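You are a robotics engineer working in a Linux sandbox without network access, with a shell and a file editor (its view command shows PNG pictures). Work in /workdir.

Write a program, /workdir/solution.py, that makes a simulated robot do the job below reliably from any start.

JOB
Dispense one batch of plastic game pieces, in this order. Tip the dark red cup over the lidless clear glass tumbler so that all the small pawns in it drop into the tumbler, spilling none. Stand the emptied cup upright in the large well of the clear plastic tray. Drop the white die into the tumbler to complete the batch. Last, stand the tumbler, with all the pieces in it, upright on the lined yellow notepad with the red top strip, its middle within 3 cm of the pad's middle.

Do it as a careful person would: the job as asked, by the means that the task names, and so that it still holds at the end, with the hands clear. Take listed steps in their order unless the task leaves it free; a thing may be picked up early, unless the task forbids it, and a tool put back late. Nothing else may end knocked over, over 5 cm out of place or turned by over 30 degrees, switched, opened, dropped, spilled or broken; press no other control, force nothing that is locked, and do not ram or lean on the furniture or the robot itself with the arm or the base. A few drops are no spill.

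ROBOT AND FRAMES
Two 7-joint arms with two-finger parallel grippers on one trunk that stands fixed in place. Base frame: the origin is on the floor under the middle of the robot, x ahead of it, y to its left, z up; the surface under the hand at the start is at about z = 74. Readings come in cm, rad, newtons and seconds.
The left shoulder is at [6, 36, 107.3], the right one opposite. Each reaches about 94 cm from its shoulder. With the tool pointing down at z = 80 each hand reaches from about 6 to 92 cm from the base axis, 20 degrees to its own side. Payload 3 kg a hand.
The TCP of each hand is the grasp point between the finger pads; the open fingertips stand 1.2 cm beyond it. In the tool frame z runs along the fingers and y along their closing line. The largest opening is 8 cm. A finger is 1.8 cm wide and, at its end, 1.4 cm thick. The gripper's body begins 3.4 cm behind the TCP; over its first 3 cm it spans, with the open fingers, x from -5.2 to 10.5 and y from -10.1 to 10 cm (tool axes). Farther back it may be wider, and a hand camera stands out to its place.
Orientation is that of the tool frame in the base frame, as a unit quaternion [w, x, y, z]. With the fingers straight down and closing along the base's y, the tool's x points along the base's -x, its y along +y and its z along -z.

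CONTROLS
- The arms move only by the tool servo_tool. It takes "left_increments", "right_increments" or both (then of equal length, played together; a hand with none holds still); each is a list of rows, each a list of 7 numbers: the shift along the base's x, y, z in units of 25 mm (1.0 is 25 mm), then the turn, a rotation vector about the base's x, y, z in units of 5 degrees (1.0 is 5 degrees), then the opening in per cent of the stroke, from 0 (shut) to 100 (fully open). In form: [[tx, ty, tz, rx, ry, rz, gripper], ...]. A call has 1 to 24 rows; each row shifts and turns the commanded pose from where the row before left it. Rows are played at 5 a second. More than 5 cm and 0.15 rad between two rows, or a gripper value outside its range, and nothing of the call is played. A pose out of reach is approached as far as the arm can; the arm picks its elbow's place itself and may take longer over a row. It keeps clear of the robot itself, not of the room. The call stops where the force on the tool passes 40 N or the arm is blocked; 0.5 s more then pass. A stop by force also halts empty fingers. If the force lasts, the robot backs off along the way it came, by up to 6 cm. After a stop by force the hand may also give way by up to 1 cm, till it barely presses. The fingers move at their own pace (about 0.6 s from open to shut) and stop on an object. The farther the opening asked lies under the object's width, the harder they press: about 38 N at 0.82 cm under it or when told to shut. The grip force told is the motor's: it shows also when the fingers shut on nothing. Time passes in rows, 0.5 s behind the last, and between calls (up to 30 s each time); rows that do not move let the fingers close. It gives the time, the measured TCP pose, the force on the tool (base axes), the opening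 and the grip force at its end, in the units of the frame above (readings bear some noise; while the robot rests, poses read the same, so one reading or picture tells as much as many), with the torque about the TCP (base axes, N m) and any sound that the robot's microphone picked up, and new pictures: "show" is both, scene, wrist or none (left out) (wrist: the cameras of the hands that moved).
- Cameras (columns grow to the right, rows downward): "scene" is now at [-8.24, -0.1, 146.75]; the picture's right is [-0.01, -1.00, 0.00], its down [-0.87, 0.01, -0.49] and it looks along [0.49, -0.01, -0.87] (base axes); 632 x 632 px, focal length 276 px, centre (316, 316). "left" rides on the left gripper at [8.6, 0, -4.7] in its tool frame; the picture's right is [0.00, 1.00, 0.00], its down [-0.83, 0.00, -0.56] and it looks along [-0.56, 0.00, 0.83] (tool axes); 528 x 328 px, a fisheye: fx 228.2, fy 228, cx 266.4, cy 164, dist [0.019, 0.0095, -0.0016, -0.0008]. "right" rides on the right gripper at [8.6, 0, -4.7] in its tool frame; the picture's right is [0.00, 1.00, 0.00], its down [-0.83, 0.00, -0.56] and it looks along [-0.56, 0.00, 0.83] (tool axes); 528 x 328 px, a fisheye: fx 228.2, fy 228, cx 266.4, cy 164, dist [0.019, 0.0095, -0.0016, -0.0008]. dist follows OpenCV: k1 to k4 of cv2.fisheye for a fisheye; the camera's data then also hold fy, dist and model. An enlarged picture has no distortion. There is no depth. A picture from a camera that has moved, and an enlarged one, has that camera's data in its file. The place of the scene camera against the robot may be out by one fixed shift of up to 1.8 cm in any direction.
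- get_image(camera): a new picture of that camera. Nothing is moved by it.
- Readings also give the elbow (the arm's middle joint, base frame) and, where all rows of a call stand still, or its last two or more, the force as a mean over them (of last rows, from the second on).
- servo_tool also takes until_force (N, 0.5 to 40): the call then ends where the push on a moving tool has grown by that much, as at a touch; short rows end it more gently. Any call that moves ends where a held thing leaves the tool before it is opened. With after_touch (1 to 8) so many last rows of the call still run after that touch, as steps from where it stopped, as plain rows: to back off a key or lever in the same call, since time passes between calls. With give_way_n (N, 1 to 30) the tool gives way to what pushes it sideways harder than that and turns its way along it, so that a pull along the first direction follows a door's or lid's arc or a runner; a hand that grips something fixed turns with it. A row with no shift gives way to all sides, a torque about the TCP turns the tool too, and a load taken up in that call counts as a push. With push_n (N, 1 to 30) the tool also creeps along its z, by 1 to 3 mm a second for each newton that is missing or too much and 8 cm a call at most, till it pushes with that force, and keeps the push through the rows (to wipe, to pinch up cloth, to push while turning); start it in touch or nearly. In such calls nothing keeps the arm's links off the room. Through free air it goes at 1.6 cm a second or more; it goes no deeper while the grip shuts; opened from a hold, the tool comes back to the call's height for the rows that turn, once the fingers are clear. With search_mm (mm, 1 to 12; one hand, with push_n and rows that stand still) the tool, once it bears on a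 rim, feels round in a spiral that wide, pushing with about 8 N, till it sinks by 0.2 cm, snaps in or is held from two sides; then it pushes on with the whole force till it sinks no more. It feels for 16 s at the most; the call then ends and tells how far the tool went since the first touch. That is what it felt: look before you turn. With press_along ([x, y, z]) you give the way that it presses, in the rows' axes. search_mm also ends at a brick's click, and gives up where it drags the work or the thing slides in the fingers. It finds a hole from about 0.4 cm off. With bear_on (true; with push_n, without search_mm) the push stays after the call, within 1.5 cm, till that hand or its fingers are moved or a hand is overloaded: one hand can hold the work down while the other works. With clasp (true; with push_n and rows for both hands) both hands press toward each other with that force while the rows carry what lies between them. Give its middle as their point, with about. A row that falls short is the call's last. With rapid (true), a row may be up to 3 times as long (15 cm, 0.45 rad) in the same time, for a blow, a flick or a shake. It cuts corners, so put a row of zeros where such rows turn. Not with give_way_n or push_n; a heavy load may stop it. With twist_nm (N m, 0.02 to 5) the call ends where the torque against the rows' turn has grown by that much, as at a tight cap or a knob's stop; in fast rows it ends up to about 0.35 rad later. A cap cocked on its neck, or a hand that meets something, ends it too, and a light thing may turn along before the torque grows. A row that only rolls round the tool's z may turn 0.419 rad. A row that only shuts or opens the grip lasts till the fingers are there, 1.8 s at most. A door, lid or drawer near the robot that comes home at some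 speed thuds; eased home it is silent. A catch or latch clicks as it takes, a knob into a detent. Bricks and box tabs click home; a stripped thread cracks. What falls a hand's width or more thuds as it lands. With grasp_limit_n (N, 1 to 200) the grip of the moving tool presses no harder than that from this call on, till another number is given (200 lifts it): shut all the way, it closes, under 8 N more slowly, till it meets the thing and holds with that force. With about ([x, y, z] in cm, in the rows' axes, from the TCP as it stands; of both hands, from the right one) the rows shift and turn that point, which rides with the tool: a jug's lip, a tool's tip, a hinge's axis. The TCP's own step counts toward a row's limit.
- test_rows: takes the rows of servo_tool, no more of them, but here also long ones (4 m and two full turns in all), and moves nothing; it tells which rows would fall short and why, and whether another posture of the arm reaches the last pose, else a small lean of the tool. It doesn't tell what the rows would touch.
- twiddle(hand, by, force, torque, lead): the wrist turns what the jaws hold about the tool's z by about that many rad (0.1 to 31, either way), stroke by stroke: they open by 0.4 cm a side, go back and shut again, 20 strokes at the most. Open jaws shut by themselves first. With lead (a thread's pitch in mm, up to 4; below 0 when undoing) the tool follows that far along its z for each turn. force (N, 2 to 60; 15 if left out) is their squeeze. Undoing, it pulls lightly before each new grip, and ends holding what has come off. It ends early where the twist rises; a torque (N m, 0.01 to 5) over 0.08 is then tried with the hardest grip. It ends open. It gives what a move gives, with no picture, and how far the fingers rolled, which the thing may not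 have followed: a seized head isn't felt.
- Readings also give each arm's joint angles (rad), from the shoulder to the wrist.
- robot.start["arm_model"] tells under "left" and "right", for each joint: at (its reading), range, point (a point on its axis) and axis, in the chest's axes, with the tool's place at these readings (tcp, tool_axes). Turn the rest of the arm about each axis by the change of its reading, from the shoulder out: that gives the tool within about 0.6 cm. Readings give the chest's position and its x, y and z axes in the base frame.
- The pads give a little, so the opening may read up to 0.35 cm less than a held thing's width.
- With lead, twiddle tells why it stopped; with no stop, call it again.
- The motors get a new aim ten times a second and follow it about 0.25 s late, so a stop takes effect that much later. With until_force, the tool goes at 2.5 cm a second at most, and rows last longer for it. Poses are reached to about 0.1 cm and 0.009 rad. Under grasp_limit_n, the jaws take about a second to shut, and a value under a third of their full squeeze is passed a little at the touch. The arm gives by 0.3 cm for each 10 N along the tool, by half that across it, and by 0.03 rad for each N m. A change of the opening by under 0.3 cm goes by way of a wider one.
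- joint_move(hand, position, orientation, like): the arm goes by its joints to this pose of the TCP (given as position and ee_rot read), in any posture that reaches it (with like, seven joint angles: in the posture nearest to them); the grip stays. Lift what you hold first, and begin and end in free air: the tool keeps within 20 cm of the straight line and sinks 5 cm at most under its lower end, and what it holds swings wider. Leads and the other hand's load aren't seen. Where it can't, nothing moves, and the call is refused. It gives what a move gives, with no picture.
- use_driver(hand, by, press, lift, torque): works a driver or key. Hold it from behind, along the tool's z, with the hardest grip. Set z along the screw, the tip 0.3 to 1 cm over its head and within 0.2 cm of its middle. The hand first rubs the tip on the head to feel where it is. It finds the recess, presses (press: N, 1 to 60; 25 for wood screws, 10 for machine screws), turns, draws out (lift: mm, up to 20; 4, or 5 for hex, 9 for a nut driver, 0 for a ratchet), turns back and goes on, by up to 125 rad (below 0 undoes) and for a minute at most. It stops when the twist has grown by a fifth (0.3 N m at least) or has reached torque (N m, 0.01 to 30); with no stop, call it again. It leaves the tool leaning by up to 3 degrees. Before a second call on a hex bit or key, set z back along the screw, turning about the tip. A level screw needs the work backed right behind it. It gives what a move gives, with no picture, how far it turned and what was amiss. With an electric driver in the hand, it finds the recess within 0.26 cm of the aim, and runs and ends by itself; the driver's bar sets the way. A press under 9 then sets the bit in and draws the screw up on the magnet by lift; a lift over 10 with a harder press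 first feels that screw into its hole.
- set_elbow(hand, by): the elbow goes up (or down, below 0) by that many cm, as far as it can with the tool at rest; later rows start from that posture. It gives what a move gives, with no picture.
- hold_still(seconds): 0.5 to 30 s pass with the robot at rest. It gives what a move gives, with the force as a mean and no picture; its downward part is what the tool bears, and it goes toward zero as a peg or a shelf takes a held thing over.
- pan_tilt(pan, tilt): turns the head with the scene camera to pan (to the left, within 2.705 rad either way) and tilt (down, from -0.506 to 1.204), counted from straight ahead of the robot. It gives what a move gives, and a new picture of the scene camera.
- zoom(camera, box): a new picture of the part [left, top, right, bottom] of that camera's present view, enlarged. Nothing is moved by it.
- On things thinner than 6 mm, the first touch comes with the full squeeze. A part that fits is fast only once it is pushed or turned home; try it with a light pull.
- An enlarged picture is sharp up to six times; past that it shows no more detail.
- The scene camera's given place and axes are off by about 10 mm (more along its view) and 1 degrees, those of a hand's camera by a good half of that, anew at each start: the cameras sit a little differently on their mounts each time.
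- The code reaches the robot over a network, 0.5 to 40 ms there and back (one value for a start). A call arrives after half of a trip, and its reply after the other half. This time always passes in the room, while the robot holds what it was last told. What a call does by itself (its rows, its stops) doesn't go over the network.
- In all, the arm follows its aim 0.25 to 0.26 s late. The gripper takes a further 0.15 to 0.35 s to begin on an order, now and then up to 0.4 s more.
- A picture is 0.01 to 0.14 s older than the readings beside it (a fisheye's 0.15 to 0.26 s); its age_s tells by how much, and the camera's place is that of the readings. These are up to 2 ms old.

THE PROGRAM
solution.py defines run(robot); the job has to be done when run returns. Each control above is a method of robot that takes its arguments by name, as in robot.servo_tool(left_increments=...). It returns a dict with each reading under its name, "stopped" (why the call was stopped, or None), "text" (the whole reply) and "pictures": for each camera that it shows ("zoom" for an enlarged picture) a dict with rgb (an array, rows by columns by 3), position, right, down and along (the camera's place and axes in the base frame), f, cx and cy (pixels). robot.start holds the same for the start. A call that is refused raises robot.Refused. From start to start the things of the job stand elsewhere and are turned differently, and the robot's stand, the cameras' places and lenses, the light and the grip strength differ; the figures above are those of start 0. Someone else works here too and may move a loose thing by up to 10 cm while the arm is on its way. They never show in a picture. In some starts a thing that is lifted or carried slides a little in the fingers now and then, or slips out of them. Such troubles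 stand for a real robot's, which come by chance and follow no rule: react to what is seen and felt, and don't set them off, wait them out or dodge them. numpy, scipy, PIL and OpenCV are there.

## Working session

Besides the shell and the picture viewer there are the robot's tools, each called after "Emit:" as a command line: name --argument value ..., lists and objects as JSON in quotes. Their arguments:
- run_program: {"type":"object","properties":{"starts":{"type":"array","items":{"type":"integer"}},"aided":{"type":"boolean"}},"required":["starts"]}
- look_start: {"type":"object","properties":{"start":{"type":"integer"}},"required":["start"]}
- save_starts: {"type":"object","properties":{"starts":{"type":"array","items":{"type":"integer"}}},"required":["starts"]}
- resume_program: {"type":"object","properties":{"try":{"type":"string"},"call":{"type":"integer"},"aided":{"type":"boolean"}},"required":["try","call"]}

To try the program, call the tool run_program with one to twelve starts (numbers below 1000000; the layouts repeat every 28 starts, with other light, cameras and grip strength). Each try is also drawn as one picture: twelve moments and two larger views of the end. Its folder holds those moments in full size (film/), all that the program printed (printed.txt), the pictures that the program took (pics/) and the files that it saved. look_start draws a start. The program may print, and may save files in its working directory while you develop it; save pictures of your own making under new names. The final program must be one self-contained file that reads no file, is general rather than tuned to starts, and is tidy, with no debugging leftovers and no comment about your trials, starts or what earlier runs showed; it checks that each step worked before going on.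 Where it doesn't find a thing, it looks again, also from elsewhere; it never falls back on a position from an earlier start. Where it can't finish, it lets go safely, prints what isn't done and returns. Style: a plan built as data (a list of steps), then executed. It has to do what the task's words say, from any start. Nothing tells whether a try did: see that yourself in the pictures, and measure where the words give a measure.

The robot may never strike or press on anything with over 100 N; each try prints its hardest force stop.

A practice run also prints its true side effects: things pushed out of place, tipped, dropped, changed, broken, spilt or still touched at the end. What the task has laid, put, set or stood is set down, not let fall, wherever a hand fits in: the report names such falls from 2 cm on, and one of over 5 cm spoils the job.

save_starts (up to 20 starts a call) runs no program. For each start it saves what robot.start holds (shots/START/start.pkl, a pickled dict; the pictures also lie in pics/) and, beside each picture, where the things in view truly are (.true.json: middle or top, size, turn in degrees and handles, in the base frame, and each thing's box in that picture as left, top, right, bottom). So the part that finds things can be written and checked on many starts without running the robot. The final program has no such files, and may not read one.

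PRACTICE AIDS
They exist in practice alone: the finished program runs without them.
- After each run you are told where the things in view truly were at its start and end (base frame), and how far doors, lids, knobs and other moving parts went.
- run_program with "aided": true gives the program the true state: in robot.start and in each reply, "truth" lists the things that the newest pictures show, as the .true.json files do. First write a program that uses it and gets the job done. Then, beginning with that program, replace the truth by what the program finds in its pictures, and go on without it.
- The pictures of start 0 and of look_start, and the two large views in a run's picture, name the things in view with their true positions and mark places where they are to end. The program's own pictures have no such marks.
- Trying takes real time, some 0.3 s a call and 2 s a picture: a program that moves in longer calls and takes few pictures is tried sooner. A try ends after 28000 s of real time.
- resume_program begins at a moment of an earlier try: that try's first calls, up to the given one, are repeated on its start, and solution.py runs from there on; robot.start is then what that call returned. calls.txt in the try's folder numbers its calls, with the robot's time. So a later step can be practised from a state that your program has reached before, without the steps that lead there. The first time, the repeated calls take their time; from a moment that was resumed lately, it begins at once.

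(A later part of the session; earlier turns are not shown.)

View /tmp/m.png

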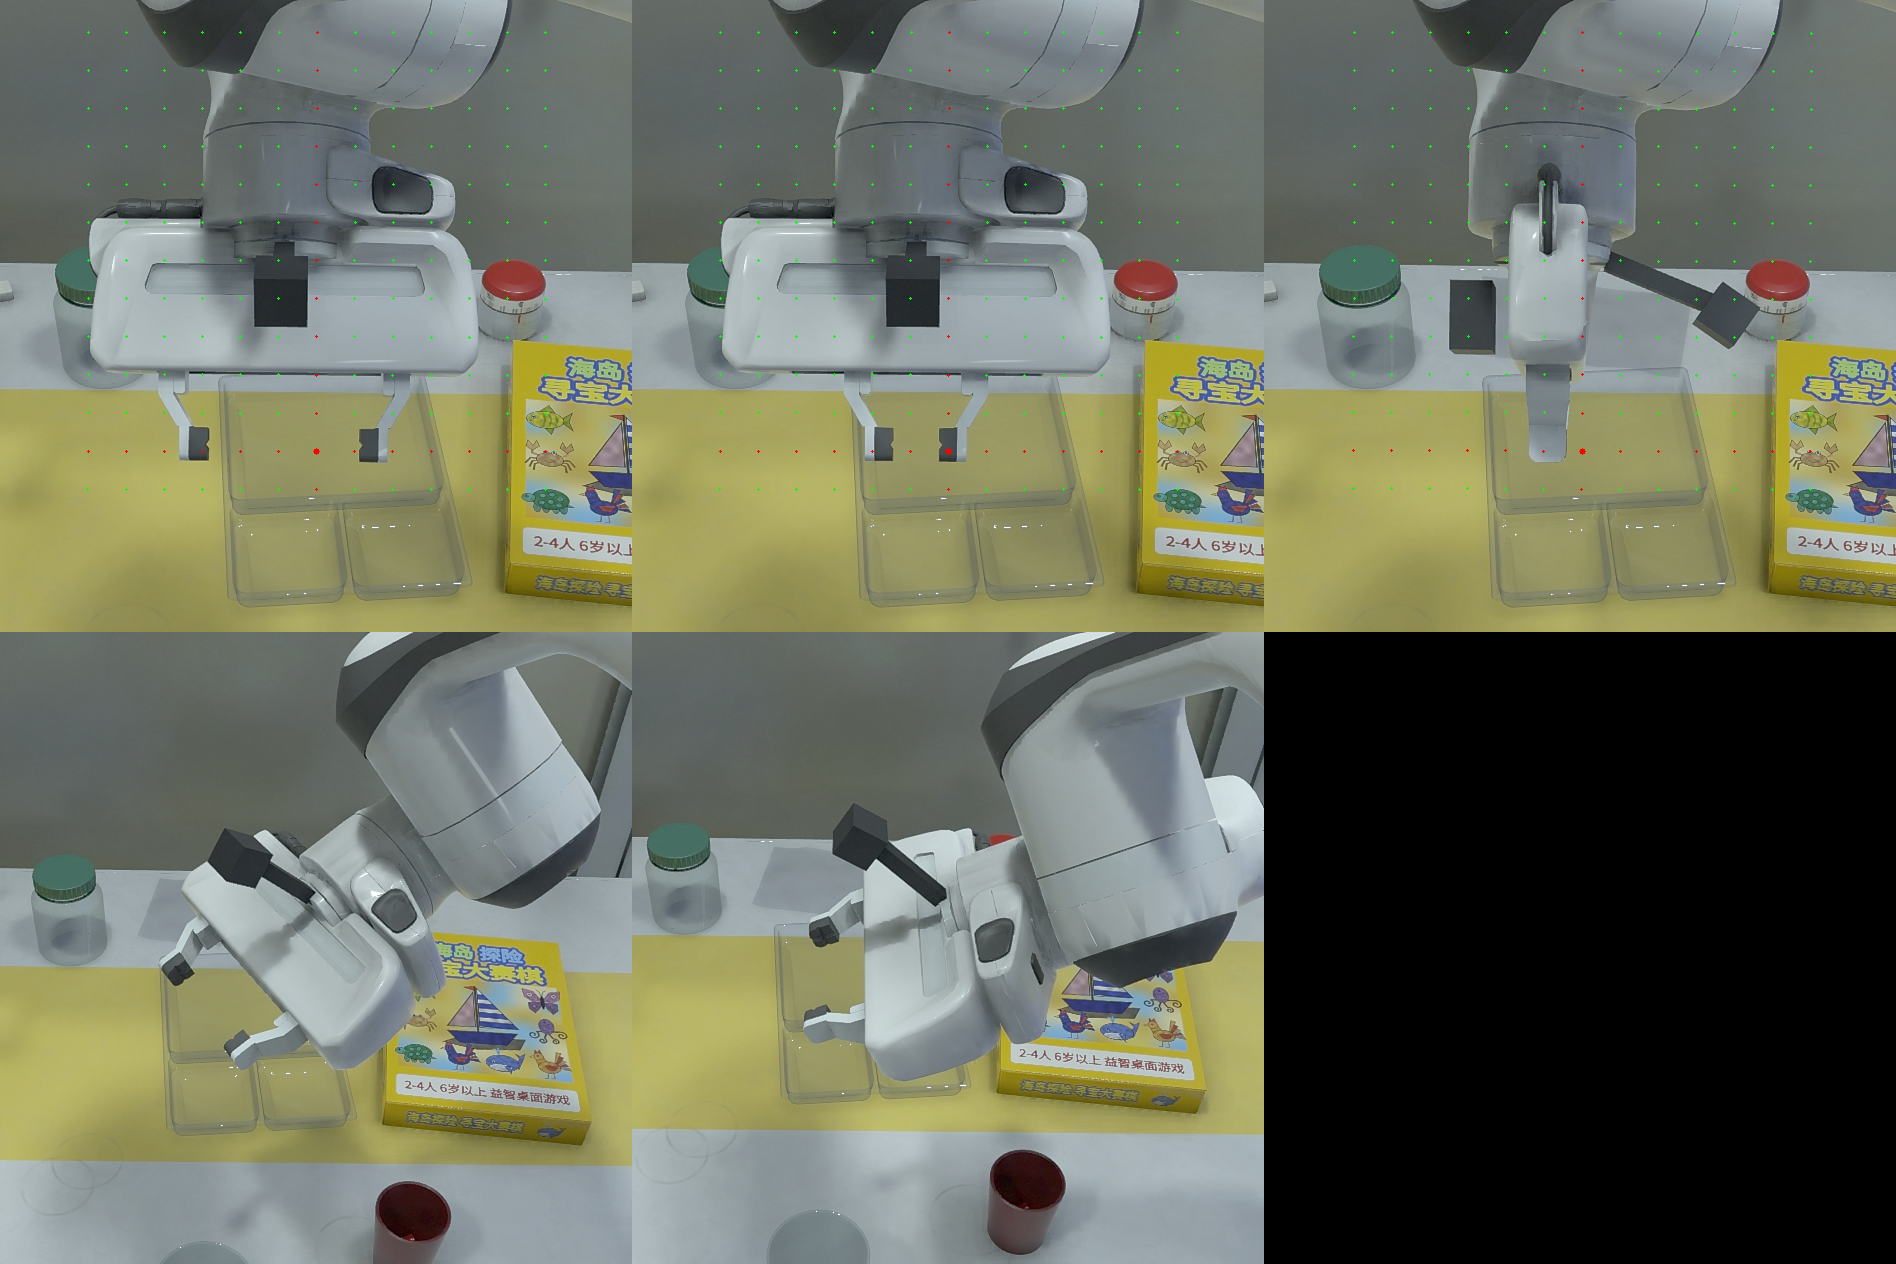

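```bash
cd /workdir; cat > dev/aided.py <<'E'
import math, pickle
import numpy as np
from scipy.spatial.transform import Rotation

TABLE = 74.0
SHOULDER = {"left": np.array([6.0, 36.0]), "right": np.array([6.0, -36.0])}
CUP_R, CUP_H = 3.15, 7.5
GLASS_R, GLASS_H = 4.0, 9.2
UP = np.array([0, 0, 1.0])
GRASP_PITCH, GRASP_DEPTH, GRASP_BACK = 65.0, 1.6, 0.65

def heading(a):
    return np.array([math.cos(math.radians(a)), math.sin(math.radians(a)), 0.0])
def tool_axes(pose):
    h, p = heading(pose[3]), math.radians(pose[4])
    z = math.sin(p) * h - math.cos(p) * UP
    x = math.cos(p) * h + math.sin(p) * UP
    return np.column_stack([x, np.cross(z, x), z])
def pose_of(p, az, pitch=0.0):
    return np.array([p[0], p[1], p[2], az, pitch], float)
def shifted(pose, d):
    return pose + np.r_[d, 0, 0]
def box_points(lo, hi):
    ax = [np.linspace(a, b, max(2, int(math.ceil(b - a)) + 1)) for a, b in zip(lo, hi)]
    g = np.stack(np.meshgrid(*ax, indexing="ij"), -1).reshape(-1, 3)
    return g[((g == lo) | (g == hi)).any(1)]
def hand_points(opening):
    w = opening / 2
    boxes = [((-2.1, -10.1, -11.5), (2.1, 10.1, -3.4)), ((-5.2, -2.5, -8.3), (-2.1, 2.5, -4.2)),
             ((7.6, -1.3, -7.4), (10.9, 1.3, -3.9)), ((3, -0.6, -9.5), (7.6, 0.6, -6.2)), ((0,0,-15.5),(8,8,-11))]
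    for s in (1, -1):
        for a, b, z0, z1 in ((0, 1.4, -0.6, 1.2), (1.0, 2.6, -3.4, -0.6)):
            y = sorted((s * (w + a), s * (w + b)))
            boxes.append(((-0.9, y[0], z0), (0.9, y[1], z1)))
    pts = [box_points(np.array(a,float), np.array(b,float)) for a, b in boxes]
    t, z = np.meshgrid(np.linspace(0, 2 * np.pi, 24, endpoint=False), np.arange(-26.5, -10, 1.0))
    pts.append(np.c_[4.7 * np.cos(t.ravel()), 4.7 * np.sin(t.ravel()), z.ravel()])
    return np.vstack(pts)
def clearance(points, poses, posts):
    gap = 99.0
    for pose in poses:
        w = points @ tool_axes(pose).T + pose[:3]
        for x, y, r, top in posts:
            out = np.hypot(w[:, 0] - x, w[:, 1] - y) - r; over = w[:, 2] - top
            d = np.where((out > 0) & (over > 0), np.hypot(out, over), np.maximum(out, over))
            gap = min(gap, d.min())
    return gap

class Lost(Exception): pass

class Hand:
    def __init__(s, robot, side):
        s.robot, s.side, s.grip = robot, side, 100
        s.pose = np.array([0, 0, 0, 180.0, 0]); s.read(robot.start); s.sync()
    def read(s, r):
        s.reply = r
        s.p = np.array(r[s.side + "_position"], float)
        s.R = Rotation.from_quat(np.roll(r[s.side + "_ee_rot"], -1)).as_matrix()
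        s.width = r[s.side + "_width"]
    def sync(s):
        az = math.degrees(math.atan2(s.R[0, 1], -s.R[1, 1]))
        az = s.pose[3] + (az - s.pose[3] + 180) % 360 - 180
        s.pose = pose_of(s.p, az, math.degrees(math.atan2(s.R[2, 0], -s.R[2, 2])))
    def bearing(s, xy):
        d = np.asarray(xy)[:2] - SHOULDER[s.side]
        return math.degrees(math.atan2(d[1], d[0]))
    def rows(s, poses):
        p, R, rows = s.p, s.R, []
        for pose in poses:
            A = tool_axes(pose)
            turn = Rotation.from_matrix(A @ R.T).as_rotvec(degrees=True)
            rows.append([*map(float, (pose[:3] - p) / 2.5), *map(float, turn / 5), s.grip])
            p, R = pose[:3], A
        return rows
    def sample(s, way, step, turn):
        way = np.array([s.pose, *way]); d = np.diff(way, axis=0)
        cost = np.maximum(np.linalg.norm(d[:, :3], axis=1) / step, np.hypot(d[:, 3], d[:, 4]) / turn)
        return way, np.r_[0, np.cumsum(np.maximum(cost, 1e-6))]
    def can(s, way):
        prev, poses = s.pose, []
        for w in way:
            n = max(1, math.ceil(abs(w[3] - prev[3]) / 45))
            poses += [prev + (w - prev) * (i + 1) / n for i in range(n)]; prev = w
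        r = s.robot.test_rows(**{s.side + "_increments": s.rows(poses)})
        ok = "every row is in reach" in r["text"]
        if not ok: print("   no:", r["text"][:300])
        return ok
    def move(s, *way, step=3.5, turn=7.0, show=None, **opt):
        way, at = s.sample(way, step, turn)
        for part in np.array_split(np.arange(1), 1):
            pass
        calls = max(1, math.ceil(at[-1] / 21))
        for c in range(calls):
            span = at[-1] / calls
            n = math.ceil(span + 2) if span > 0.5 else 2
            speed = np.minimum(np.minimum(np.arange(1, n + 1), np.arange(n, 0, -1)) / 3 , 1.0)
            t = span * (c + np.cumsum(speed) / speed.sum())
            poses = np.stack([np.interp(t, at, way[:, k]) for k in range(5)], 1)
            extra = {"show": show} if show and c == calls - 1 else {}
            r = s.robot.servo_tool(**{s.side + "_increments": s.rows(poses)}, **opt, **extra)
            s.read(r); s.pose = poses[-1]
            if r["stopped"]:
                s.sync(); print("   STOP", r["time_s"], r["stopped"], s.p, s.width, [l for l in r["text"].split("\n") if "sound" in l or "hear" in l])
                return r["stopped"]
            for l in r["text"].split("\n"):
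                if not l.startswith(("left", "right", "time_s", "chest", "head")): print("   note:", l)
        err = np.linalg.norm(s.p - s.pose[:3])
        if err > 0.5: print("   off by", err)
    def set_grip(s, cm, **opt):
        s.grip = float(np.clip(cm / 8 * 100, 0, 100))
        s.read(s.robot.servo_tool(**{s.side + "_increments": [[0] * 6 + [s.grip]] * 4}, **opt))

def run(robot):
    np.set_printoptions(precision=2, suppress=True, linewidth=200)
    L, Rr = Hand(robot, "left"), Hand(robot, "right")
    T = {}
    log = []
    def upd(r, tag=""):
        for t in r.get("truth", []):
            c = np.array(t.get("centre", t.get("top", [0,0,0])))
            T[t["name"]] = dict(t, c=c)
    def look(tag, *cams):
        for c in cams:
            r = robot.get_image(camera=c); upd(r)
        names = [t["name"] for t in r.get("truth", [])]
        print(tag, "t=%.1f" % max(Rr.reply["time_s"], L.reply["time_s"]), {n[:7]: (*T[n]["c"].tolist(), T[n].get("tilt")) for n in names if n in ("dice cup", "tumbler", "die", "notepad") or "pawn" in n})
    def inhand(h, n):
        print("      in hand", n, h.R.T @ (T[n]["c"] - h.p), "tilt", T[n].get("tilt"), "w", h.width, "F", h.reply[h.side+"_grip_force"], np.array(h.reply[h.side + "_joint angles"]))
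    upd(robot.start)
    L.move(pose_of((40, 45, 112), 180))
    look("start", "scene")
    # cup
    def cup_pose(xy, z, az):
        return pose_of(np.r_[xy[:2], z + CUP_H - GRASP_DEPTH] - GRASP_BACK * heading(az), az, GRASP_PITCH)
    pts = hand_points(8)
    for attempt in range(3):
        cup, glass, die = T["dice cup"]["c"], T["tumbler"]["c"], T["die"]["c"]
        posts = [(*glass[:2], GLASS_R, TABLE + GLASS_H), (*die[:2], 1, TABLE + 1.3)]
        b = Rr.bearing(cup); cands = []
        for off in range(60, 301, 10):
            g = cup_pose(cup, TABLE, b + off); pre = shifted(g, -4 * heading(b + off) + 6 * UP)
            cl = clearance(pts, [g, (g + pre) / 2, pre], posts)
            cands.append((min(cl, 3) - abs(off - 100) / 60, cl, off, g, pre))
        for sc, cl, off, g, pre in sorted(cands, key=lambda c: -c[0]):
            high = shifted(pre, 10 * UP)
            if Rr.can([high, pre, g]): break
        print("grasp off", off, "az", g[3], "clear", cl)
        Rr.move(high); Rr.move(pre)
        look("pre", "right")
        if np.linalg.norm(T["dice cup"]["c"] - cup) > 0.5: Rr.move(high); continue
        Rr.move(g, step=1.0, until_force=6)
        look("at", "right")
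        if np.linalg.norm(T["dice cup"]["c"] - cup) > 0.5: Rr.move(pre, high); continue
        break
    Rr.set_grip(0)
    look("closed", "right"); inhand(Rr, "dice cup")
    Rr.move(shifted(g, 2 * UP), step=1)
    look("lifted", "right"); inhand(Rr, "dice cup")
    # lip in tool frame
    A = tool_axes(g)
    lip = A.T @ ((GRASP_BACK + CUP_R) * heading(g[3]) + GRASP_DEPTH * UP)
    def pour_pose(glass, az, tilt, above, before):
        o = pose_of((0, 0, 0), az, GRASP_PITCH - tilt)
        o[:3] = np.r_[glass[:2], TABLE + GLASS_H + above] - before * heading(az) - tool_axes(o) @ lip
        return o
    for attempt in range(3):
        glass = T["tumbler"]["c"]
        for off in (260, 250, 270, 240, 280, 230, 290, 300):
            az = Rr.bearing(glass) + off
            way = [pour_pose(glass, az, t, a, 1.3) for t, a in ((65, 3.0), (78, 1.8), (90, 1.0), (105, 0.6), (120, 0.5), (133, 0.5))]
            lift = Rr.pose.copy(); lift[2] = TABLE + GLASS_H + 2 + CUP_H - GRASP_DEPTH
            over = shifted(way[0], 3 * UP)
            mid = lift.copy(); mid[4] = 20; mid[2] = over[2]
            if Rr.can([lift, mid, over, *way]): break
        print("pour off", off, az)
        Rr.move(lift, step=2, turn=5)
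        Rr.move(mid, over, way[0], step=2, turn=6)
        look("over", "scene", "right"); inhand(Rr, "dice cup")
        if np.linalg.norm(T["tumbler"]["c"] - glass) < 0.5: break
    for w in way[1:]:
        Rr.move(w, step=1, turn=3)
        look("tilt %.0f" % (65 - w[4]), "right"); inhand(Rr, "dice cup")
    look("poured", "scene")
    robot.zoom(camera="scene", box=[200, 200, 400, 400])
    Rr.move(*way[-2::-1], over, step=2, turn=6)
    look("back", "scene", "right"); inhand(Rr, "dice cup")
    well = T["large tray well"]["c"]; b = Rr.bearing(well)
    for near, off in [(0, 325), (0, 335), (1.5, 335), (3, 335), (3, 342)]:
        put = cup_pose(well - near * heading(b), TABLE + 0.3, b + off)
        above = put.copy(); above[2] = TABLE + GLASS_H + 2 + CUP_H - GRASP_DEPTH
        mid = over.copy(); mid[4] = 65; mid[2] = above[2] + 1; mid[:2] = (over[:2] + above[:2]) / 2
        if Rr.can([mid, above, put]): break
    print("put", near, off, "clear", clearance(pts, [put], [(*glass[:2], GLASS_R, TABLE + GLASS_H)]))
    Rr.move(mid, above, step=2, turn=6)
    Rr.move(shifted(put, 1.5 * UP), step=1.5)
    look("above tray", "scene", "right"); inhand(Rr, "dice cup")
    Rr.move(shifted(put, -1 * UP), step=0.25, until_force=4)
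    print("   down at", Rr.p, put[:3], Rr.reply["right_force"])
    Rr.set_grip(8)
    Rr.move(shifted(Rr.pose, -3 * heading(put[3]) + 6 * UP), step=1.5)
    look("placed", "right")
    Rr.move(shifted(Rr.pose, -5 * heading(put[3]) + 8 * UP))
    back = pose_of((50, -15, 100), 300, 10)
    Rr.move(back)
    # die
    pts = hand_points(4)
    for attempt in range(4):
        look("die?", "scene")
        die, glass, yaw = T["die"]["c"], T["tumbler"]["c"], T["die"]["yaw"]
        posts = [(*glass[:2], GLASS_R, TABLE + GLASS_H)]
        b = Rr.bearing(die); cands = []
        for az in yaw + np.arange(-360, 720, 15):
            if not 90 <= az - b <= 330: continue
            for pitch in (0, -20, 20, -35, 35):
                pr = math.radians(pitch)
                g = pose_of((die[0], die[1], TABLE + 0.2 + 1.2 * math.cos(pr) + 0.9 * abs(math.sin(pr))), az, pitch)
                g[:3] -= heading(az) * math.tan(pr) * (g[2] - TABLE - 0.65)
                pre = shifted(g, -7 * tool_axes(g)[:, 2])
                cl = clearance(pts, [g, (g + pre) / 2, pre, shifted(pre, 3 * UP)], posts)
                mis = abs((az - yaw + 45) % 90 - 45)
                cands.append((min(cl, 2.5) - mis / 25 - abs(pitch) / 30 - abs(az - b - 190) / 200, cl, mis, g, pre))
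        for sc, cl, mis, g, pre in sorted(cands, key=lambda c: -c[0]):
            high = pre.copy(); high[2] = TABLE + 17
            if Rr.can([high, pre, g]): break
        print("die", g, cl, mis)
        Rr.grip = 50
        Rr.move(high); Rr.move(pre)
        look("pre", "right")
        if np.linalg.norm(T["die"]["c"] - die) > 0.4: Rr.move(high); continue
        Rr.move(g, step=1.0, until_force=6)
        look("at", "right")
        if np.linalg.norm(T["die"]["c"] - die) > 0.4: Rr.move(pre, high); continue
        Rr.set_grip(0)
        high[2] = TABLE + GLASS_H + 4
        if Rr.move(pre, high, step=2): Rr.set_grip(4); Rr.move(back); continue
        look("die lifted", "right"); inhand(Rr, "die")
        for k in range(3):
            glass = T["tumbler"]["c"]
            over = pose_of((glass[0], glass[1], high[2]), Rr.bearing(glass) + 190)
            st = Rr.move(over, step=2.5)
            look("over", "right"); inhand(Rr, "die")
            if st or np.linalg.norm(T["tumbler"]["c"] - glass) < 0.5: break
        if st: Rr.set_grip(4); Rr.move(back); continue
        Rr.move(shifted(over, -5 * UP), step=1, until_force=6)
        Rr.set_grip(2.4)
        Rr.move(shifted(over, 6 * UP), step=2)
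        look("dropped", "right")
        break
    Rr.move(pose_of((40, -45, 108), 180))
    # tumbler
    for attempt in range(4):
        look("glass?", "scene")
        glass = T["tumbler"]["c"]; pad = T["notepad"]["c"]
        az = L.bearing((glass + pad) / 2) + 180
        side = heading(az - 90)
        g = pose_of(np.r_[glass[:2], TABLE + GLASS_H - 2.0] + side * (GLASS_R - 0.25), az)
        pre = shifted(g, 7 * UP)
        L.grip = 45
        L.move(shifted(pre, 6 * UP)); L.move(pre)
        look("pre", "left")
        if np.linalg.norm(T["tumbler"]["c"] - glass) > 0.4: L.move(shifted(pre, 6 * UP)); continue
        L.move(g, step=1, until_force=6)
        look("at", "left")
        if np.linalg.norm(T["tumbler"]["c"] - glass) > 0.4: L.move(shifted(pre, 6 * UP)); continue
        L.set_grip(0)
        look("closed", "left"); inhand(L, "tumbler")
        st = L.move(shifted(g, 3 * UP), step=1)
        look("lifted", "left"); inhand(L, "tumbler"); print(L.reply["left_force"], L.reply["left_moment"])
        for k in range(3):
            if st: break
            pad = T["notepad"]["c"]
            over = pose_of(np.r_[pad[:2], g[2] + 3] + side * (GLASS_R - 0.25), az)
            st = L.move(over, step=1.8)
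            look("over", "scene", "left"); inhand(L, "tumbler")
            if np.linalg.norm(T["notepad"]["c"] - pad) < 0.5: break
        if st: L.set_grip(3.6); L.move(shifted(L.pose, 12 * UP)); continue
        L.move(shifted(over, -3.5 * UP), step=0.25, until_force=5)
        print("   down at", L.p, g[2] + 0.8, L.reply["left_force"])
        L.set_grip(3.0)
        L.move(shifted(L.pose, 14 * UP), step=2)
        break
    look("end", "scene", "left")
E
cp dev/aided.py solution.py
```

```text
(no output)
```

Emit:
run_program --starts '[0]' --aided true

```text
start 0: the program ran to its end; ended at 111 s after 81 calls; force stops 0; side effects: none; picture: runs/005_start0/film.png
truly, at the start (base frame, cm): dice cup middle [42.0, -17.0, 77.8], turned -90.0 degrees; tumbler middle [33.8, 0.5, 78.6], turned 138.0 degrees; green pawn middle [40.9, -16.7, 74.9], turned -18.0 degrees; yellow pawn middle [42.1, -16.0, 74.9], turned -95.0 degrees; red pawn middle [43.1, -16.8, 74.9], turned 1.0 degrees; large tray well top [74.0, -3.1, 74.3], turned -85.0 degrees; die middle [41.7, -48.1, 74.6], turned -2.0 degrees; notepad middle [45.5, 37.5, 74.4], turned 9.0 degrees; game box lid middle [69.9, -28.4, 77.7], turned to -0.0 degrees (shut 0.0, open 150.0); game box middle [70.5, -28.5, 75.8], turned -97.0 degrees
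truly, at the end (base frame, cm): dice cup middle [74.0, -3.1, 78.2], turned 133.0 degrees; tumbler middle [45.7, 37.9, 79.4], turned 139.0 degrees; green pawn middle [45.3, 36.4, 76.5], turned 53.0 degrees; yellow pawn middle [44.6, 37.8, 76.5], turned 6.0 degrees; red pawn middle [47.4, 38.5, 76.5], turned -127.0 degrees; large tray well top [74.0, -3.1, 74.3], turned -85.0 degrees; die middle [46.7, 37.2, 76.6], turned -84.0 degrees; notepad middle [45.5, 37.5, 74.4], turned 9.0 degrees; sponge middle [62.0, 45.0, 75.6]; yellow-backed silver whale card middle [35.3, -69.6, 74.6], its own corners [[31.7, -67.3, 74.6], [32.0, -72.3, 74.6], [39.0, -72.0, 74.6], [38.7, -67.0, 74.6]], 100% lying open; yellow-backed golden moth card middle [35.1, -69.7, 74.4], its own corners [[31.4, -67.3, 74.4], [31.7, -72.3, 74.4], [38.7, -72.0, 74.4], [38.4, -67.0, 74.4]], 100% lying open; yellow-backed night moth card middle [35.0, -69.7, 74.3], its own corners [[31.2, -67.5, 74.3], [31.7, -72.5, 74.3], [38.7, -71.8, 74.3], [38.2, -66.8, 74.3]], 100% lying open; yellow-backed sand crab card middle [34.8, -69.9, 74.2], its own corners [[31.1, -67.5, 74.2], [31.4, -72.5, 74.2], [38.4, -72.2, 74.2], [38.1, -67.2, 74.2]], 100% lying open; yellow-backed starfish card middle [35.7, -70.3, 74.2], its own corners [[32.2, -67.6, 74.2], [32.1, -72.6, 74.2], [39.1, -72.9, 74.2], [39.2, -67.9, 74.2]], 100% lying open; yellow-backed purple crab card middle [34.4, -69.9, 74.0], its own corners [[30.5, -67.9, 74.0], [31.2, -72.8, 74.0], [38.2, -71.8, 74.0], [37.5, -66.9, 74.0]], 100% lying open; yellow-backed turtle card middle [34.6, -70.1, 74.1], its own corners [[30.6, -68.3, 74.1], [31.6, -73.2, 74.1], [38.5, -71.8, 74.1], [37.5, -66.9, 74.1]], 100% lying open
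truly, parts that move: game box lid turns from 0 (shut) to 150 (open) degrees: -0 at the start, -0 to -0 on the way, -0 at the end; dial turns from 0 (shut) to 355 (open) degrees: 0 at the start, 0 to 0 on the way, 0 at the end
96), 'yellow ': (32.7, 0.8, 75.7, 97), 'red paw': (35.6, 1.2, 75.7, 97), 'die': (34.9, -0.1, 75.8, 90), 'notepad': (45.5, 37.5, 74.4, 0)}
glass? t=86.3 {'dice cu': (74.0, -3.1, 78.2, 0), 'tumbler': (33.8, 0.5, 78.6, 0), 'green p': (33.2, -1.3, 75.7, 96), 'yellow ': (32.7, 0.8, 75.7, 97), 'red paw': (35.6, 1.2, 75.7, 97), 'die': (34.9, -0.1, 75.8, 90), 'notepad': (45.5, 37.5, 74.4, 0)}
pre t=91.2 {'dice cu': (74.0, -3.1, 78.2, 0), 'tumbler': (33.8, 0.5, 78.6, 0), 'green p': (33.2, -1.3, 75.7, 96), 'yellow ': (32.7, 0.8, 75.7, 97), 'red paw': (35.6, 1.2, 75.7, 97), 'die': (34.9, -0.1, 75.8, 90), 'notepad': (45.5, 37.5, 74.4, 0)}
at t=94.6 {'dice cu': (74.0, -3.1, 78.2, 0), 'tumbler': (33.8, 0.5, 78.6, 0), 'green p': (33.2, -1.3, 75.7, 96), 'yellow ': (32.7, 0.8, 75.7, 97), 'red paw': (35.6, 1.2, 75.7, 97), 'die': (34.9, -0.1, 75.8, 90), 'notepad': (45.5, 37.5, 74.4, 0)}
closed t=96.5 {'dice cu': (74.0, -3.1, 78.2, 0), 'tumbler': (33.9, 0.6, 78.7, 1), 'green p': (33.8, -0.8, 75.8, 96), 'yellow ': (32.9, 0.7, 75.8, 97), 'red paw': (35.6, 1.3, 75.8, 96), 'die': (35.0, 0.0, 75.9, 91), 'notepad': (45.5, 37.5, 74.4, 0)}
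      in hand tumbler [ 0.03 -3.53  2.84] tilt 1 w 0.51 F 37.8 [ 0.5   0.24  0.29  2.6  -0.18  0.3   0.48]
lifted t=98.1 {'dice cu': (74.0, -3.1, 78.2, 0), 'tumbler': (34.0, 0.9, 81.1, 4), 'green p': (33.9, -0.3, 78.1, 95), 'yellow ': (33.0, 1.1, 78.2, 100), 'red paw': (35.7, 1.8, 78.3, 95), 'die': (35.1, 0.4, 78.4, 94), 'notepad': (45.5, 37.5, 74.4, 0)}
      in hand tumbler [-0.   -3.5   2.94] tilt 4 w 0.48 F 37.8 [ 0.51  0.15  0.29  2.61 -0.16  0.4   0.48]
[0.9, -0.8, -2.8] [0.08, -0.03, 0.02]
over t=104.3 {'dice cu': (74.0, -3.1, 78.2, 0), 'tumbler': (45.6, 37.8, 81.2, 3), 'green p': (45.0, 36.1, 78.2, 95), 'yellow ': (44.6, 37.8, 78.3, 99), 'red paw': (47.4, 38.6, 78.4, 95), 'die': (46.7, 37.3, 78.4, 93), 'notepad': (45.5, 37.5, 74.4, 0)}
      in hand tumbler [ 0.05 -3.46  2.91] tilt 3 w 0.48 F 38.3 [-0.04  0.1  -0.07  2.68  0.03  0.36 -0.61]
   STOP 106.9 stopped in row 10 (left hand): the force on the tool changed by as much as was asked; the commanded pose now lies on the row's line, as far along as the tool got [47.25 40.89 82.47] 0.48 []
   down at [47.25 40.89 82.47] 82.0 [-0.6, 0.3, -1.3]
end t=111.2 {'dice cu': (74.0, -3.1, 78.2, 0), 'tumbler': (45.7, 37.9, 79.4, 0), 'green p': (45.3, 36.4, 76.5, 97), 'yellow ': (44.6, 37.8, 76.5, 97), 'red paw': (47.4, 38.5, 76.5, 96), 'die': (46.7, 37.2, 76.6, 90), 'notepad': (45.5, 37.5, 74.4, 0)}
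```

```bash
cd /workdir; cut -c1-330 runs/005_start0/printed.txt | sed "s/'notepad.*//" | head -50; ls runs/005_start0/pics/*.png | wc -l
```

```text
start t=2.7 {'dice cu': (42.0, -17.0, 77.8, 0), 'tumbler': (33.8, 0.5, 78.6, 0), 'green p': (40.9, -16.7, 74.9, 96), 'yellow ': (42.1, -16.0, 74.9, 96), 'red paw': (43.1, -16.8, 74.9, 96), 'die': (41.7, -48.1, 74.6, 0), 
grasp off 100 az 127.82409638425327 clear 14.035633299225552
pre t=7.6 {'dice cu': (42.0, -17.0, 77.8, 0), 'tumbler': (33.8, 0.5, 78.6, 0), 'green p': (40.9, -16.7, 74.9, 96), 'yellow ': (42.1, -16.0, 74.9, 96), 'red paw': (43.1, -16.8, 74.9, 96), 'die': (41.7, -48.1, 74.6, 0), 
at t=11.2 {'dice cu': (42.0, -17.0, 77.8, 0), 'tumbler': (33.8, 0.5, 78.6, 0), 'green p': (40.9, -16.7, 74.9, 96), 'yellow ': (42.1, -16.0, 74.9, 96), 'red paw': (43.1, -16.8, 74.9, 96), 'die': (41.7, -48.1, 74.6, 0), 
closed t=12.7 {'dice cu': (42.1, -16.9, 77.8, 0), 'tumbler': (33.8, 0.5, 78.6, 0), 'green p': (40.9, -16.7, 74.9, 96), 'yellow ': (42.1, -16.0, 74.9, 97), 'red paw': (43.1, -16.7, 74.9, 97), 'die': (41.7, -48.1, 74.6, 0), 
      in hand dice cup [-1.69  0.05  1.56] tilt 0 w 6.1 F 38.3 [0.03 0.55 0.08 2.26 0.89 1.29 0.32]
lifted t=14.0 {'dice cu': (42.0, -16.9, 79.7, 1), 'tumbler': (33.8, 0.5, 78.6, 0), 'green p': (40.8, -16.7, 76.8, 96), 'yellow ': (42.0, -15.9, 76.8, 96), 'red paw': (43.1, -16.6, 76.8, 96), 'die': (41.7, -48.1, 74.6, 0), 
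      in hand dice cup [-1.68 -0.    1.54] tilt 1 w 6.1 F 38.1 [0.03 0.51 0.08 2.27 0.88 1.33 0.34]
pour off 260 312.7055119348445
over t=25.8 {'dice cu': (29.8, 5.0, 87.3, 65), 'tumbler': (33.8, 0.5, 78.6, 0), 'green p': (29.0, 6.9, 84.9, 128), 'yellow ': (28.2, 6.4, 85.2, 141), 'red paw': (27.4, 6.0, 85.7, 151), 'die': (41.7, -48.1, 74.6, 0), 
      in hand dice cup [-1.73 -0.03  1.53] tilt 65 w 6.1 F 38.3 [ 0.52  0.1   0.48  2.5  -0.09  0.55 -1.24]
tilt 78 t=27.8 {'dice cu': (29.9, 4.7, 87.3, 78), 'tumbler': (33.8, 0.5, 78.6, 0), 'green p': (28.7, 7.0, 85.4, 129), 'yellow ': (27.9, 6.4, 85.7, 144), 'red paw': (27.2, 5.9, 86.4, 156), 'die': (41.7, -48.1, 74.6, 0), 
      in hand dice cup [-1.69 -0.06  1.59] tilt 78 w 6.1 F 38.0 [ 0.42  0.1   0.54  2.53  0.35  0.51 -1.67]
tilt 90 t=29.5 {'dice cu': (30.5, 4.3, 87.3, 90), 'tumbler': (33.8, 0.5, 78.6, 0), 'green p': (29.5, 6.4, 85.7, 114), 'yellow ': (29.1, 5.5, 85.5, 89), 'red paw': (29.2, 4.4, 85.6, 84), 'die': (41.7, -48.1, 74.6, 0), 
      in hand dice cup [-1.72  0.02  1.55] tilt 90 w 6.1 F 37.8 [ 0.32  0.13  0.59  2.52  0.72  0.56 -2.04]
tilt 105 t=31.4 {'dice cu': (30.8, 3.5, 87.8, 105), 'tumbler': (33.8, 0.5, 78.6, 0), 'green p': (32.9, 0.0, 76.5, 73), 'yellow ': (33.3, 2.1, 75.7, 97), 'red paw': (35.2, -0.1, 75.7, 97), 'die': (41.7, -48.1, 74.6, 0), 
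      in hand dice cup [-1.71  0.02  1.6 ] tilt 105 w 6.1 F 37.5 [ 0.2   0.18  0.59  2.48  0.98  0.74 -2.35]
tilt 120 t=33.3 {'dice cu': (31.7, 2.8, 88.3, 120), 'tumbler': (33.8, 0.5, 78.6, 0), 'green p': (33.3, -1.3, 75.7, 97), 'yellow ': (33.5, 2.2, 75.7, 97), 'red paw': (35.6, 0.2, 75.7, 96), 'die': (41.7, -48.1, 74.6, 0), 
      in hand dice cup [-1.69  0.01  1.63] tilt 120 w 6.1 F 38.1 [ 0.09  0.29  0.56  2.42  1.07  0.97 -2.54]
tilt 133 t=35.3 {'dice cu': (32.5, 1.9, 88.5, 133), 'tumbler': (33.8, 0.5, 78.6, 0), 'green p': (33.3, -1.3, 75.7, 97), 'yellow ': (33.5, 2.2, 75.7, 97), 'red paw': (35.6, 0.2, 75.7, 96), 'die': (41.7, -48.1, 74.6, 0), 
      in hand dice cup [-1.76 -0.02  1.58] tilt 133 w 6.1 F 37.9 [ 0.02  0.41  0.54  2.37  1.09  1.14 -2.64]
poured t=35.3 {'dice cu': (32.5, 1.9, 88.5, 133), 'tumbler': (33.8, 0.5, 78.6, 0), 'green p': (33.3, -1.3, 75.7, 97), 'yellow ': (33.5, 2.2, 75.7, 97), 'red paw': (35.6, 0.2, 75.7, 96), 'die': (41.7, -48.1, 74.6, 0), 
back t=38.8 {'dice cu': (29.7, 5.0, 90.5, 65), 'tumbler': (33.8, 0.5, 78.6, 0), 'green p': (33.3, -1.3, 75.7, 97), 'yellow ': (33.5, 2.2, 75.7, 97), 'red paw': (35.6, 0.2, 75.7, 96), 'die': (41.7, -48.1, 74.6, 0), 
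      in hand dice cup [-1.68 -0.03  1.61] tilt 65 w 6.1 F 37.4 [ 0.51  0.01  0.5   2.5  -0.01  0.63 -1.3 ]
put 0 325 clear 10.591488814738192
above tray t=47.4 {'dice cu': (74.1, -3.0, 79.6, 0), 'tumbler': (33.8, 0.5, 78.6, 0), 'green p': (33.3, -1.3, 75.7, 97), 'yellow ': (33.5, 2.2, 75.7, 97), 'red paw': (35.6, 0.2, 75.7, 96), 'die': (41.7, -48.1, 74.6, 0), 
      in hand dice cup [-1.72  0.    1.62] tilt 0 w 6.1 F 37.4 [ 0.5   0.84  0.04  1.64 -2.04  0.72 -0.67]
   STOP 49.7 stopped in row 9 (right hand): the force on the tool changed by as much as was asked; the commanded pose now lies on the row's line, as far along as the tool got [73.35 -3.04 80.41] 6.1 []
   down at [73.35 -3.04 80.41] [73.36 -3.   80.2 ] [-0.3, -0.2, 1.5]
placed t=53.4 {'dice cu': (74.0, -3.1, 78.2, 0), 'tumbler': (33.8, 0.5, 78.6, 0), 'green p': (33.3, -1.3, 75.7, 97), 'yellow ': (33.5, 2.2, 75.7, 97), 'red paw': (35.6, 0.2, 75.7, 96), 'die': (41.7, -48.1, 74.6, 0), 
die? t=58.0 {'dice cu': (74.0, -3.1, 78.2, 0), 'tumbler': (33.8, 0.5, 78.6, 0), 'green p': (33.3, -1.3, 75.7, 97), 'yellow ': (33.5, 2.2, 75.7, 97), 'red paw': (35.6, 0.2, 75.7, 96), 'die': (41.7, -48.1, 74.6, 0), 
die [ 41.7 -48.1  75.4 178.    0. ] 34.92240776307641 0.0
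pre t=64.1 {'dice cu': (74.0, -3.1, 78.2, 0), 'tumbler': (33.8, 0.5, 78.6, 0), 'green p': (33.3, -1.3, 75.7, 97), 'yellow ': (33.5, 2.2, 75.7, 97), 'red paw': (35.6, 0.2, 75.7, 96), 'die': (41.7, -48.1, 74.6, 0), 
at t=67.5 {'dice cu': (74.0, -3.1, 78.2, 0), 'tumbler': (33.8, 0.5, 78.6, 0), 'green p': (33.3, -1.3, 75.7, 97), 'yellow ': (33.5, 2.2, 75.7, 97), 'red paw': (35.6, 0.2, 75.7, 96), 'die': (41.7, -48.1, 74.6, 0), 
die lifted t=71.4 {'dice cu': (74.0, -3.1, 78.2, 0), 'tumbler': (33.8, 0.5, 78.6, 0), 'green p': (33.3, -1.3, 75.7, 97), 'yellow ': (33.5, 2.2, 75.7, 97), 'red paw': (35.6, 0.2, 75.7, 96), 'die': (41.7, -48.2, 86.4, 1), 
      in hand die [ 0.02 -0.03  0.77] tilt 1 w 1.21 F 37.7 [-0.18 -0.08 -0.15  2.8  -0.02  0.43 -0.28]
over t=76.3 {'dice cu': (74.0, -3.1, 78.2, 0), 'tumbler': (33.8, 0.5, 78.6, 0), 'green p': (33.3, -1.3, 75.7, 97), 'yellow ': (33.5, 2.2, 75.7, 97), 'red paw': (35.6, 0.2, 75.7, 96), 'die': (33.7, 0.5, 86.5, 1), 
      in hand die [0.04 0.05 0.76] tilt 1 w 1.21 F 38.3 [ 0.48  0.12  0.42  2.54 -0.1   0.5  -0.1 ]
dropped t=82.6 {'dice cu': (74.0, -3.1, 78.2, 0), 'tumbler': (33.8, 0.5, 78.6, 0), 'green p': (33.2, -1.3, 75.7, 96), 'yellow ': (32.7, 0.8, 75.7, 97), 'red paw': (35.6, 1.2, 75.7, 97), 'die': (34.9, -0.1, 75.8, 90), 
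glass? t=86.3 {'dice cu': (74.0, -3.1, 78.2, 0), 'tumbler': (33.8, 0.5, 78.6, 0), 'green p': (33.2, -1.3, 75.7, 96), 'yellow ': (32.7, 0.8, 75.7, 97), 'red paw': (35.6, 1.2, 75.7, 97), 'die': (34.9, -0.1, 75.8, 90), 
pre t=91.2 {'dice cu': (74.0, -3.1, 78.2, 0), 'tumbler': (33.8, 0.5, 78.6, 0), 'green p': (33.2, -1.3, 75.7, 96), 'yellow ': (32.7, 0.8, 75.7, 97), 'red paw': (35.6, 1.2, 75.7, 97), 'die': (34.9, -0.1, 75.8, 90), 
at t=94.6 {'dice cu': (74.0, -3.1, 78.2, 0), 'tumbler': (33.8, 0.5, 78.6, 0), 'green p': (33.2, -1.3, 75.7, 96), 'yellow ': (32.7, 0.8, 75.7, 97), 'red paw': (35.6, 1.2, 75.7, 97), 'die': (34.9, -0.1, 75.8, 90), 
closed t=96.5 {'dice cu': (74.0, -3.1, 78.2, 0), 'tumbler': (33.9, 0.6, 78.7, 1), 'green p': (33.8, -0.8, 75.8, 96), 'yellow ': (32.9, 0.7, 75.8, 97), 'red paw': (35.6, 1.3, 75.8, 96), 'die': (35.0, 0.0, 75.9, 91), 
      in hand tumbler [ 0.03 -3.53  2.84] tilt 1 w 0.51 F 37.8 [ 0.5   0.24  0.29  2.6  -0.18  0.3   0.48]
lifted t=98.1 {'dice cu': (74.0, -3.1, 78.2, 0), 'tumbler': (34.0, 0.9, 81.1, 4), 'green p': (33.9, -0.3, 78.1, 95), 'yellow ': (33.0, 1.1, 78.2, 100), 'red paw': (35.7, 1.8, 78.3, 95), 'die': (35.1, 0.4, 78.4, 94), 
      in hand tumbler [-0.   -3.5   2.94] tilt 4 w 0.48 F 37.8 [ 0.51  0.15  0.29  2.61 -0.16  0.4   0.48]
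[0.9, -0.8, -2.8] [0.08, -0.03, 0.02]
over t=104.3 {'dice cu': (74.0, -3.1, 78.2, 0), 'tumbler': (45.6, 37.8, 81.2, 3), 'green p': (45.0, 36.1, 78.2, 95), 'yellow ': (44.6, 37.8, 78.3, 99), 'red paw': (47.4, 38.6, 78.4, 95), 'die': (46.7, 37.3, 78.4, 93), 
      in hand tumbler [ 0.05 -3.46  2.91] tilt 3 w 0.48 F 38.3 [-0.04  0.1  -0.07  2.68  0.03  0.36 -0.61]
   STOP 106.9 stopped in row 10 (left hand): the force on the tool changed by as much as was asked; the commanded pose now lies on the row's line, as far along as the tool got [47.25 40.89 82.47] 0.48 []
37
```

View /workdir/runs/005_start0/film.png

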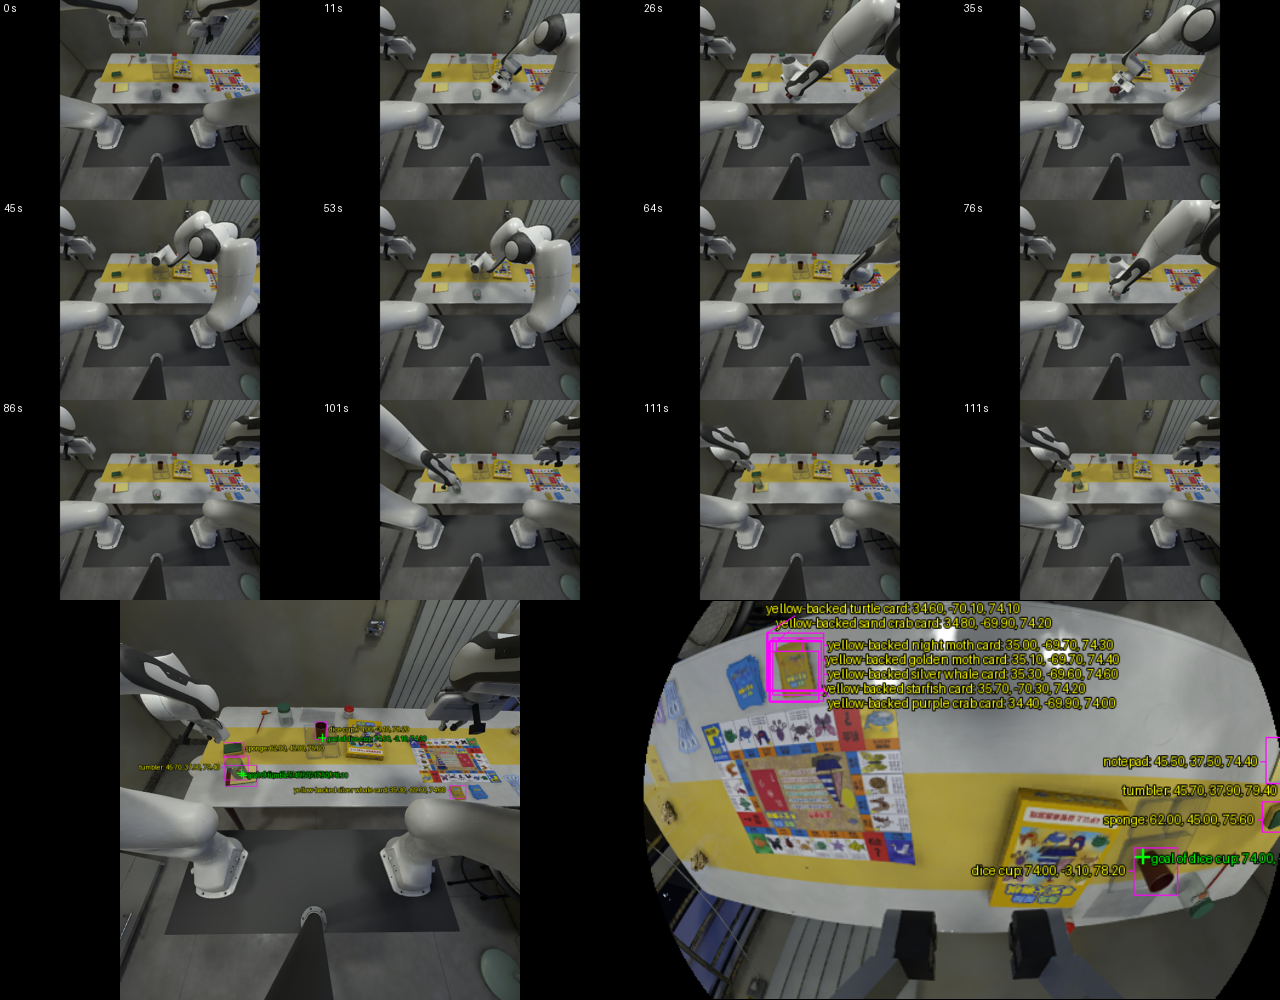

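```bash
cd /workdir; cat > dev/sheet.py <<'E'
import sys,glob,numpy as np
from PIL import Image, ImageDraw
def sheet(fs,out,cols=4,w=480,gamma=1.0):
    ims=[Image.open(f).convert('RGB') for f in fs]
    ims=[i.resize((w,int(i.height*w/i.width))) for i in ims]
    h=max(i.height for i in ims)
    W=Image.new('RGB',(w*cols,h*((len(ims)+cols-1)//cols)))
    for k,(i,f) in enumerate(zip(ims,fs)):
        if gamma!=1: i=Image.fromarray((255*(np.array(i)/255.)**gamma).astype('uint8'))
        ImageDraw.Draw(i).text((4,4),'/'.join(f.split('/')[-3::2]),fill=(255,255,0))
        W.paste(i,((k%cols)*w,(k//cols)*h))
    W.save(out)
if __name__=='__main__':
    sheet(sys.argv[4:],'/tmp/m.png',int(sys.argv[1]),int(sys.argv[2]),float(sys.argv[3]))
E
python3 dev/sheet.py 4 480 0.8 $(ls runs/005_start0/pics/*_right.png runs/005_start0/pics/*_left.png | grep -v 000_ | sort | head -24)
```

```text
(no output)
```

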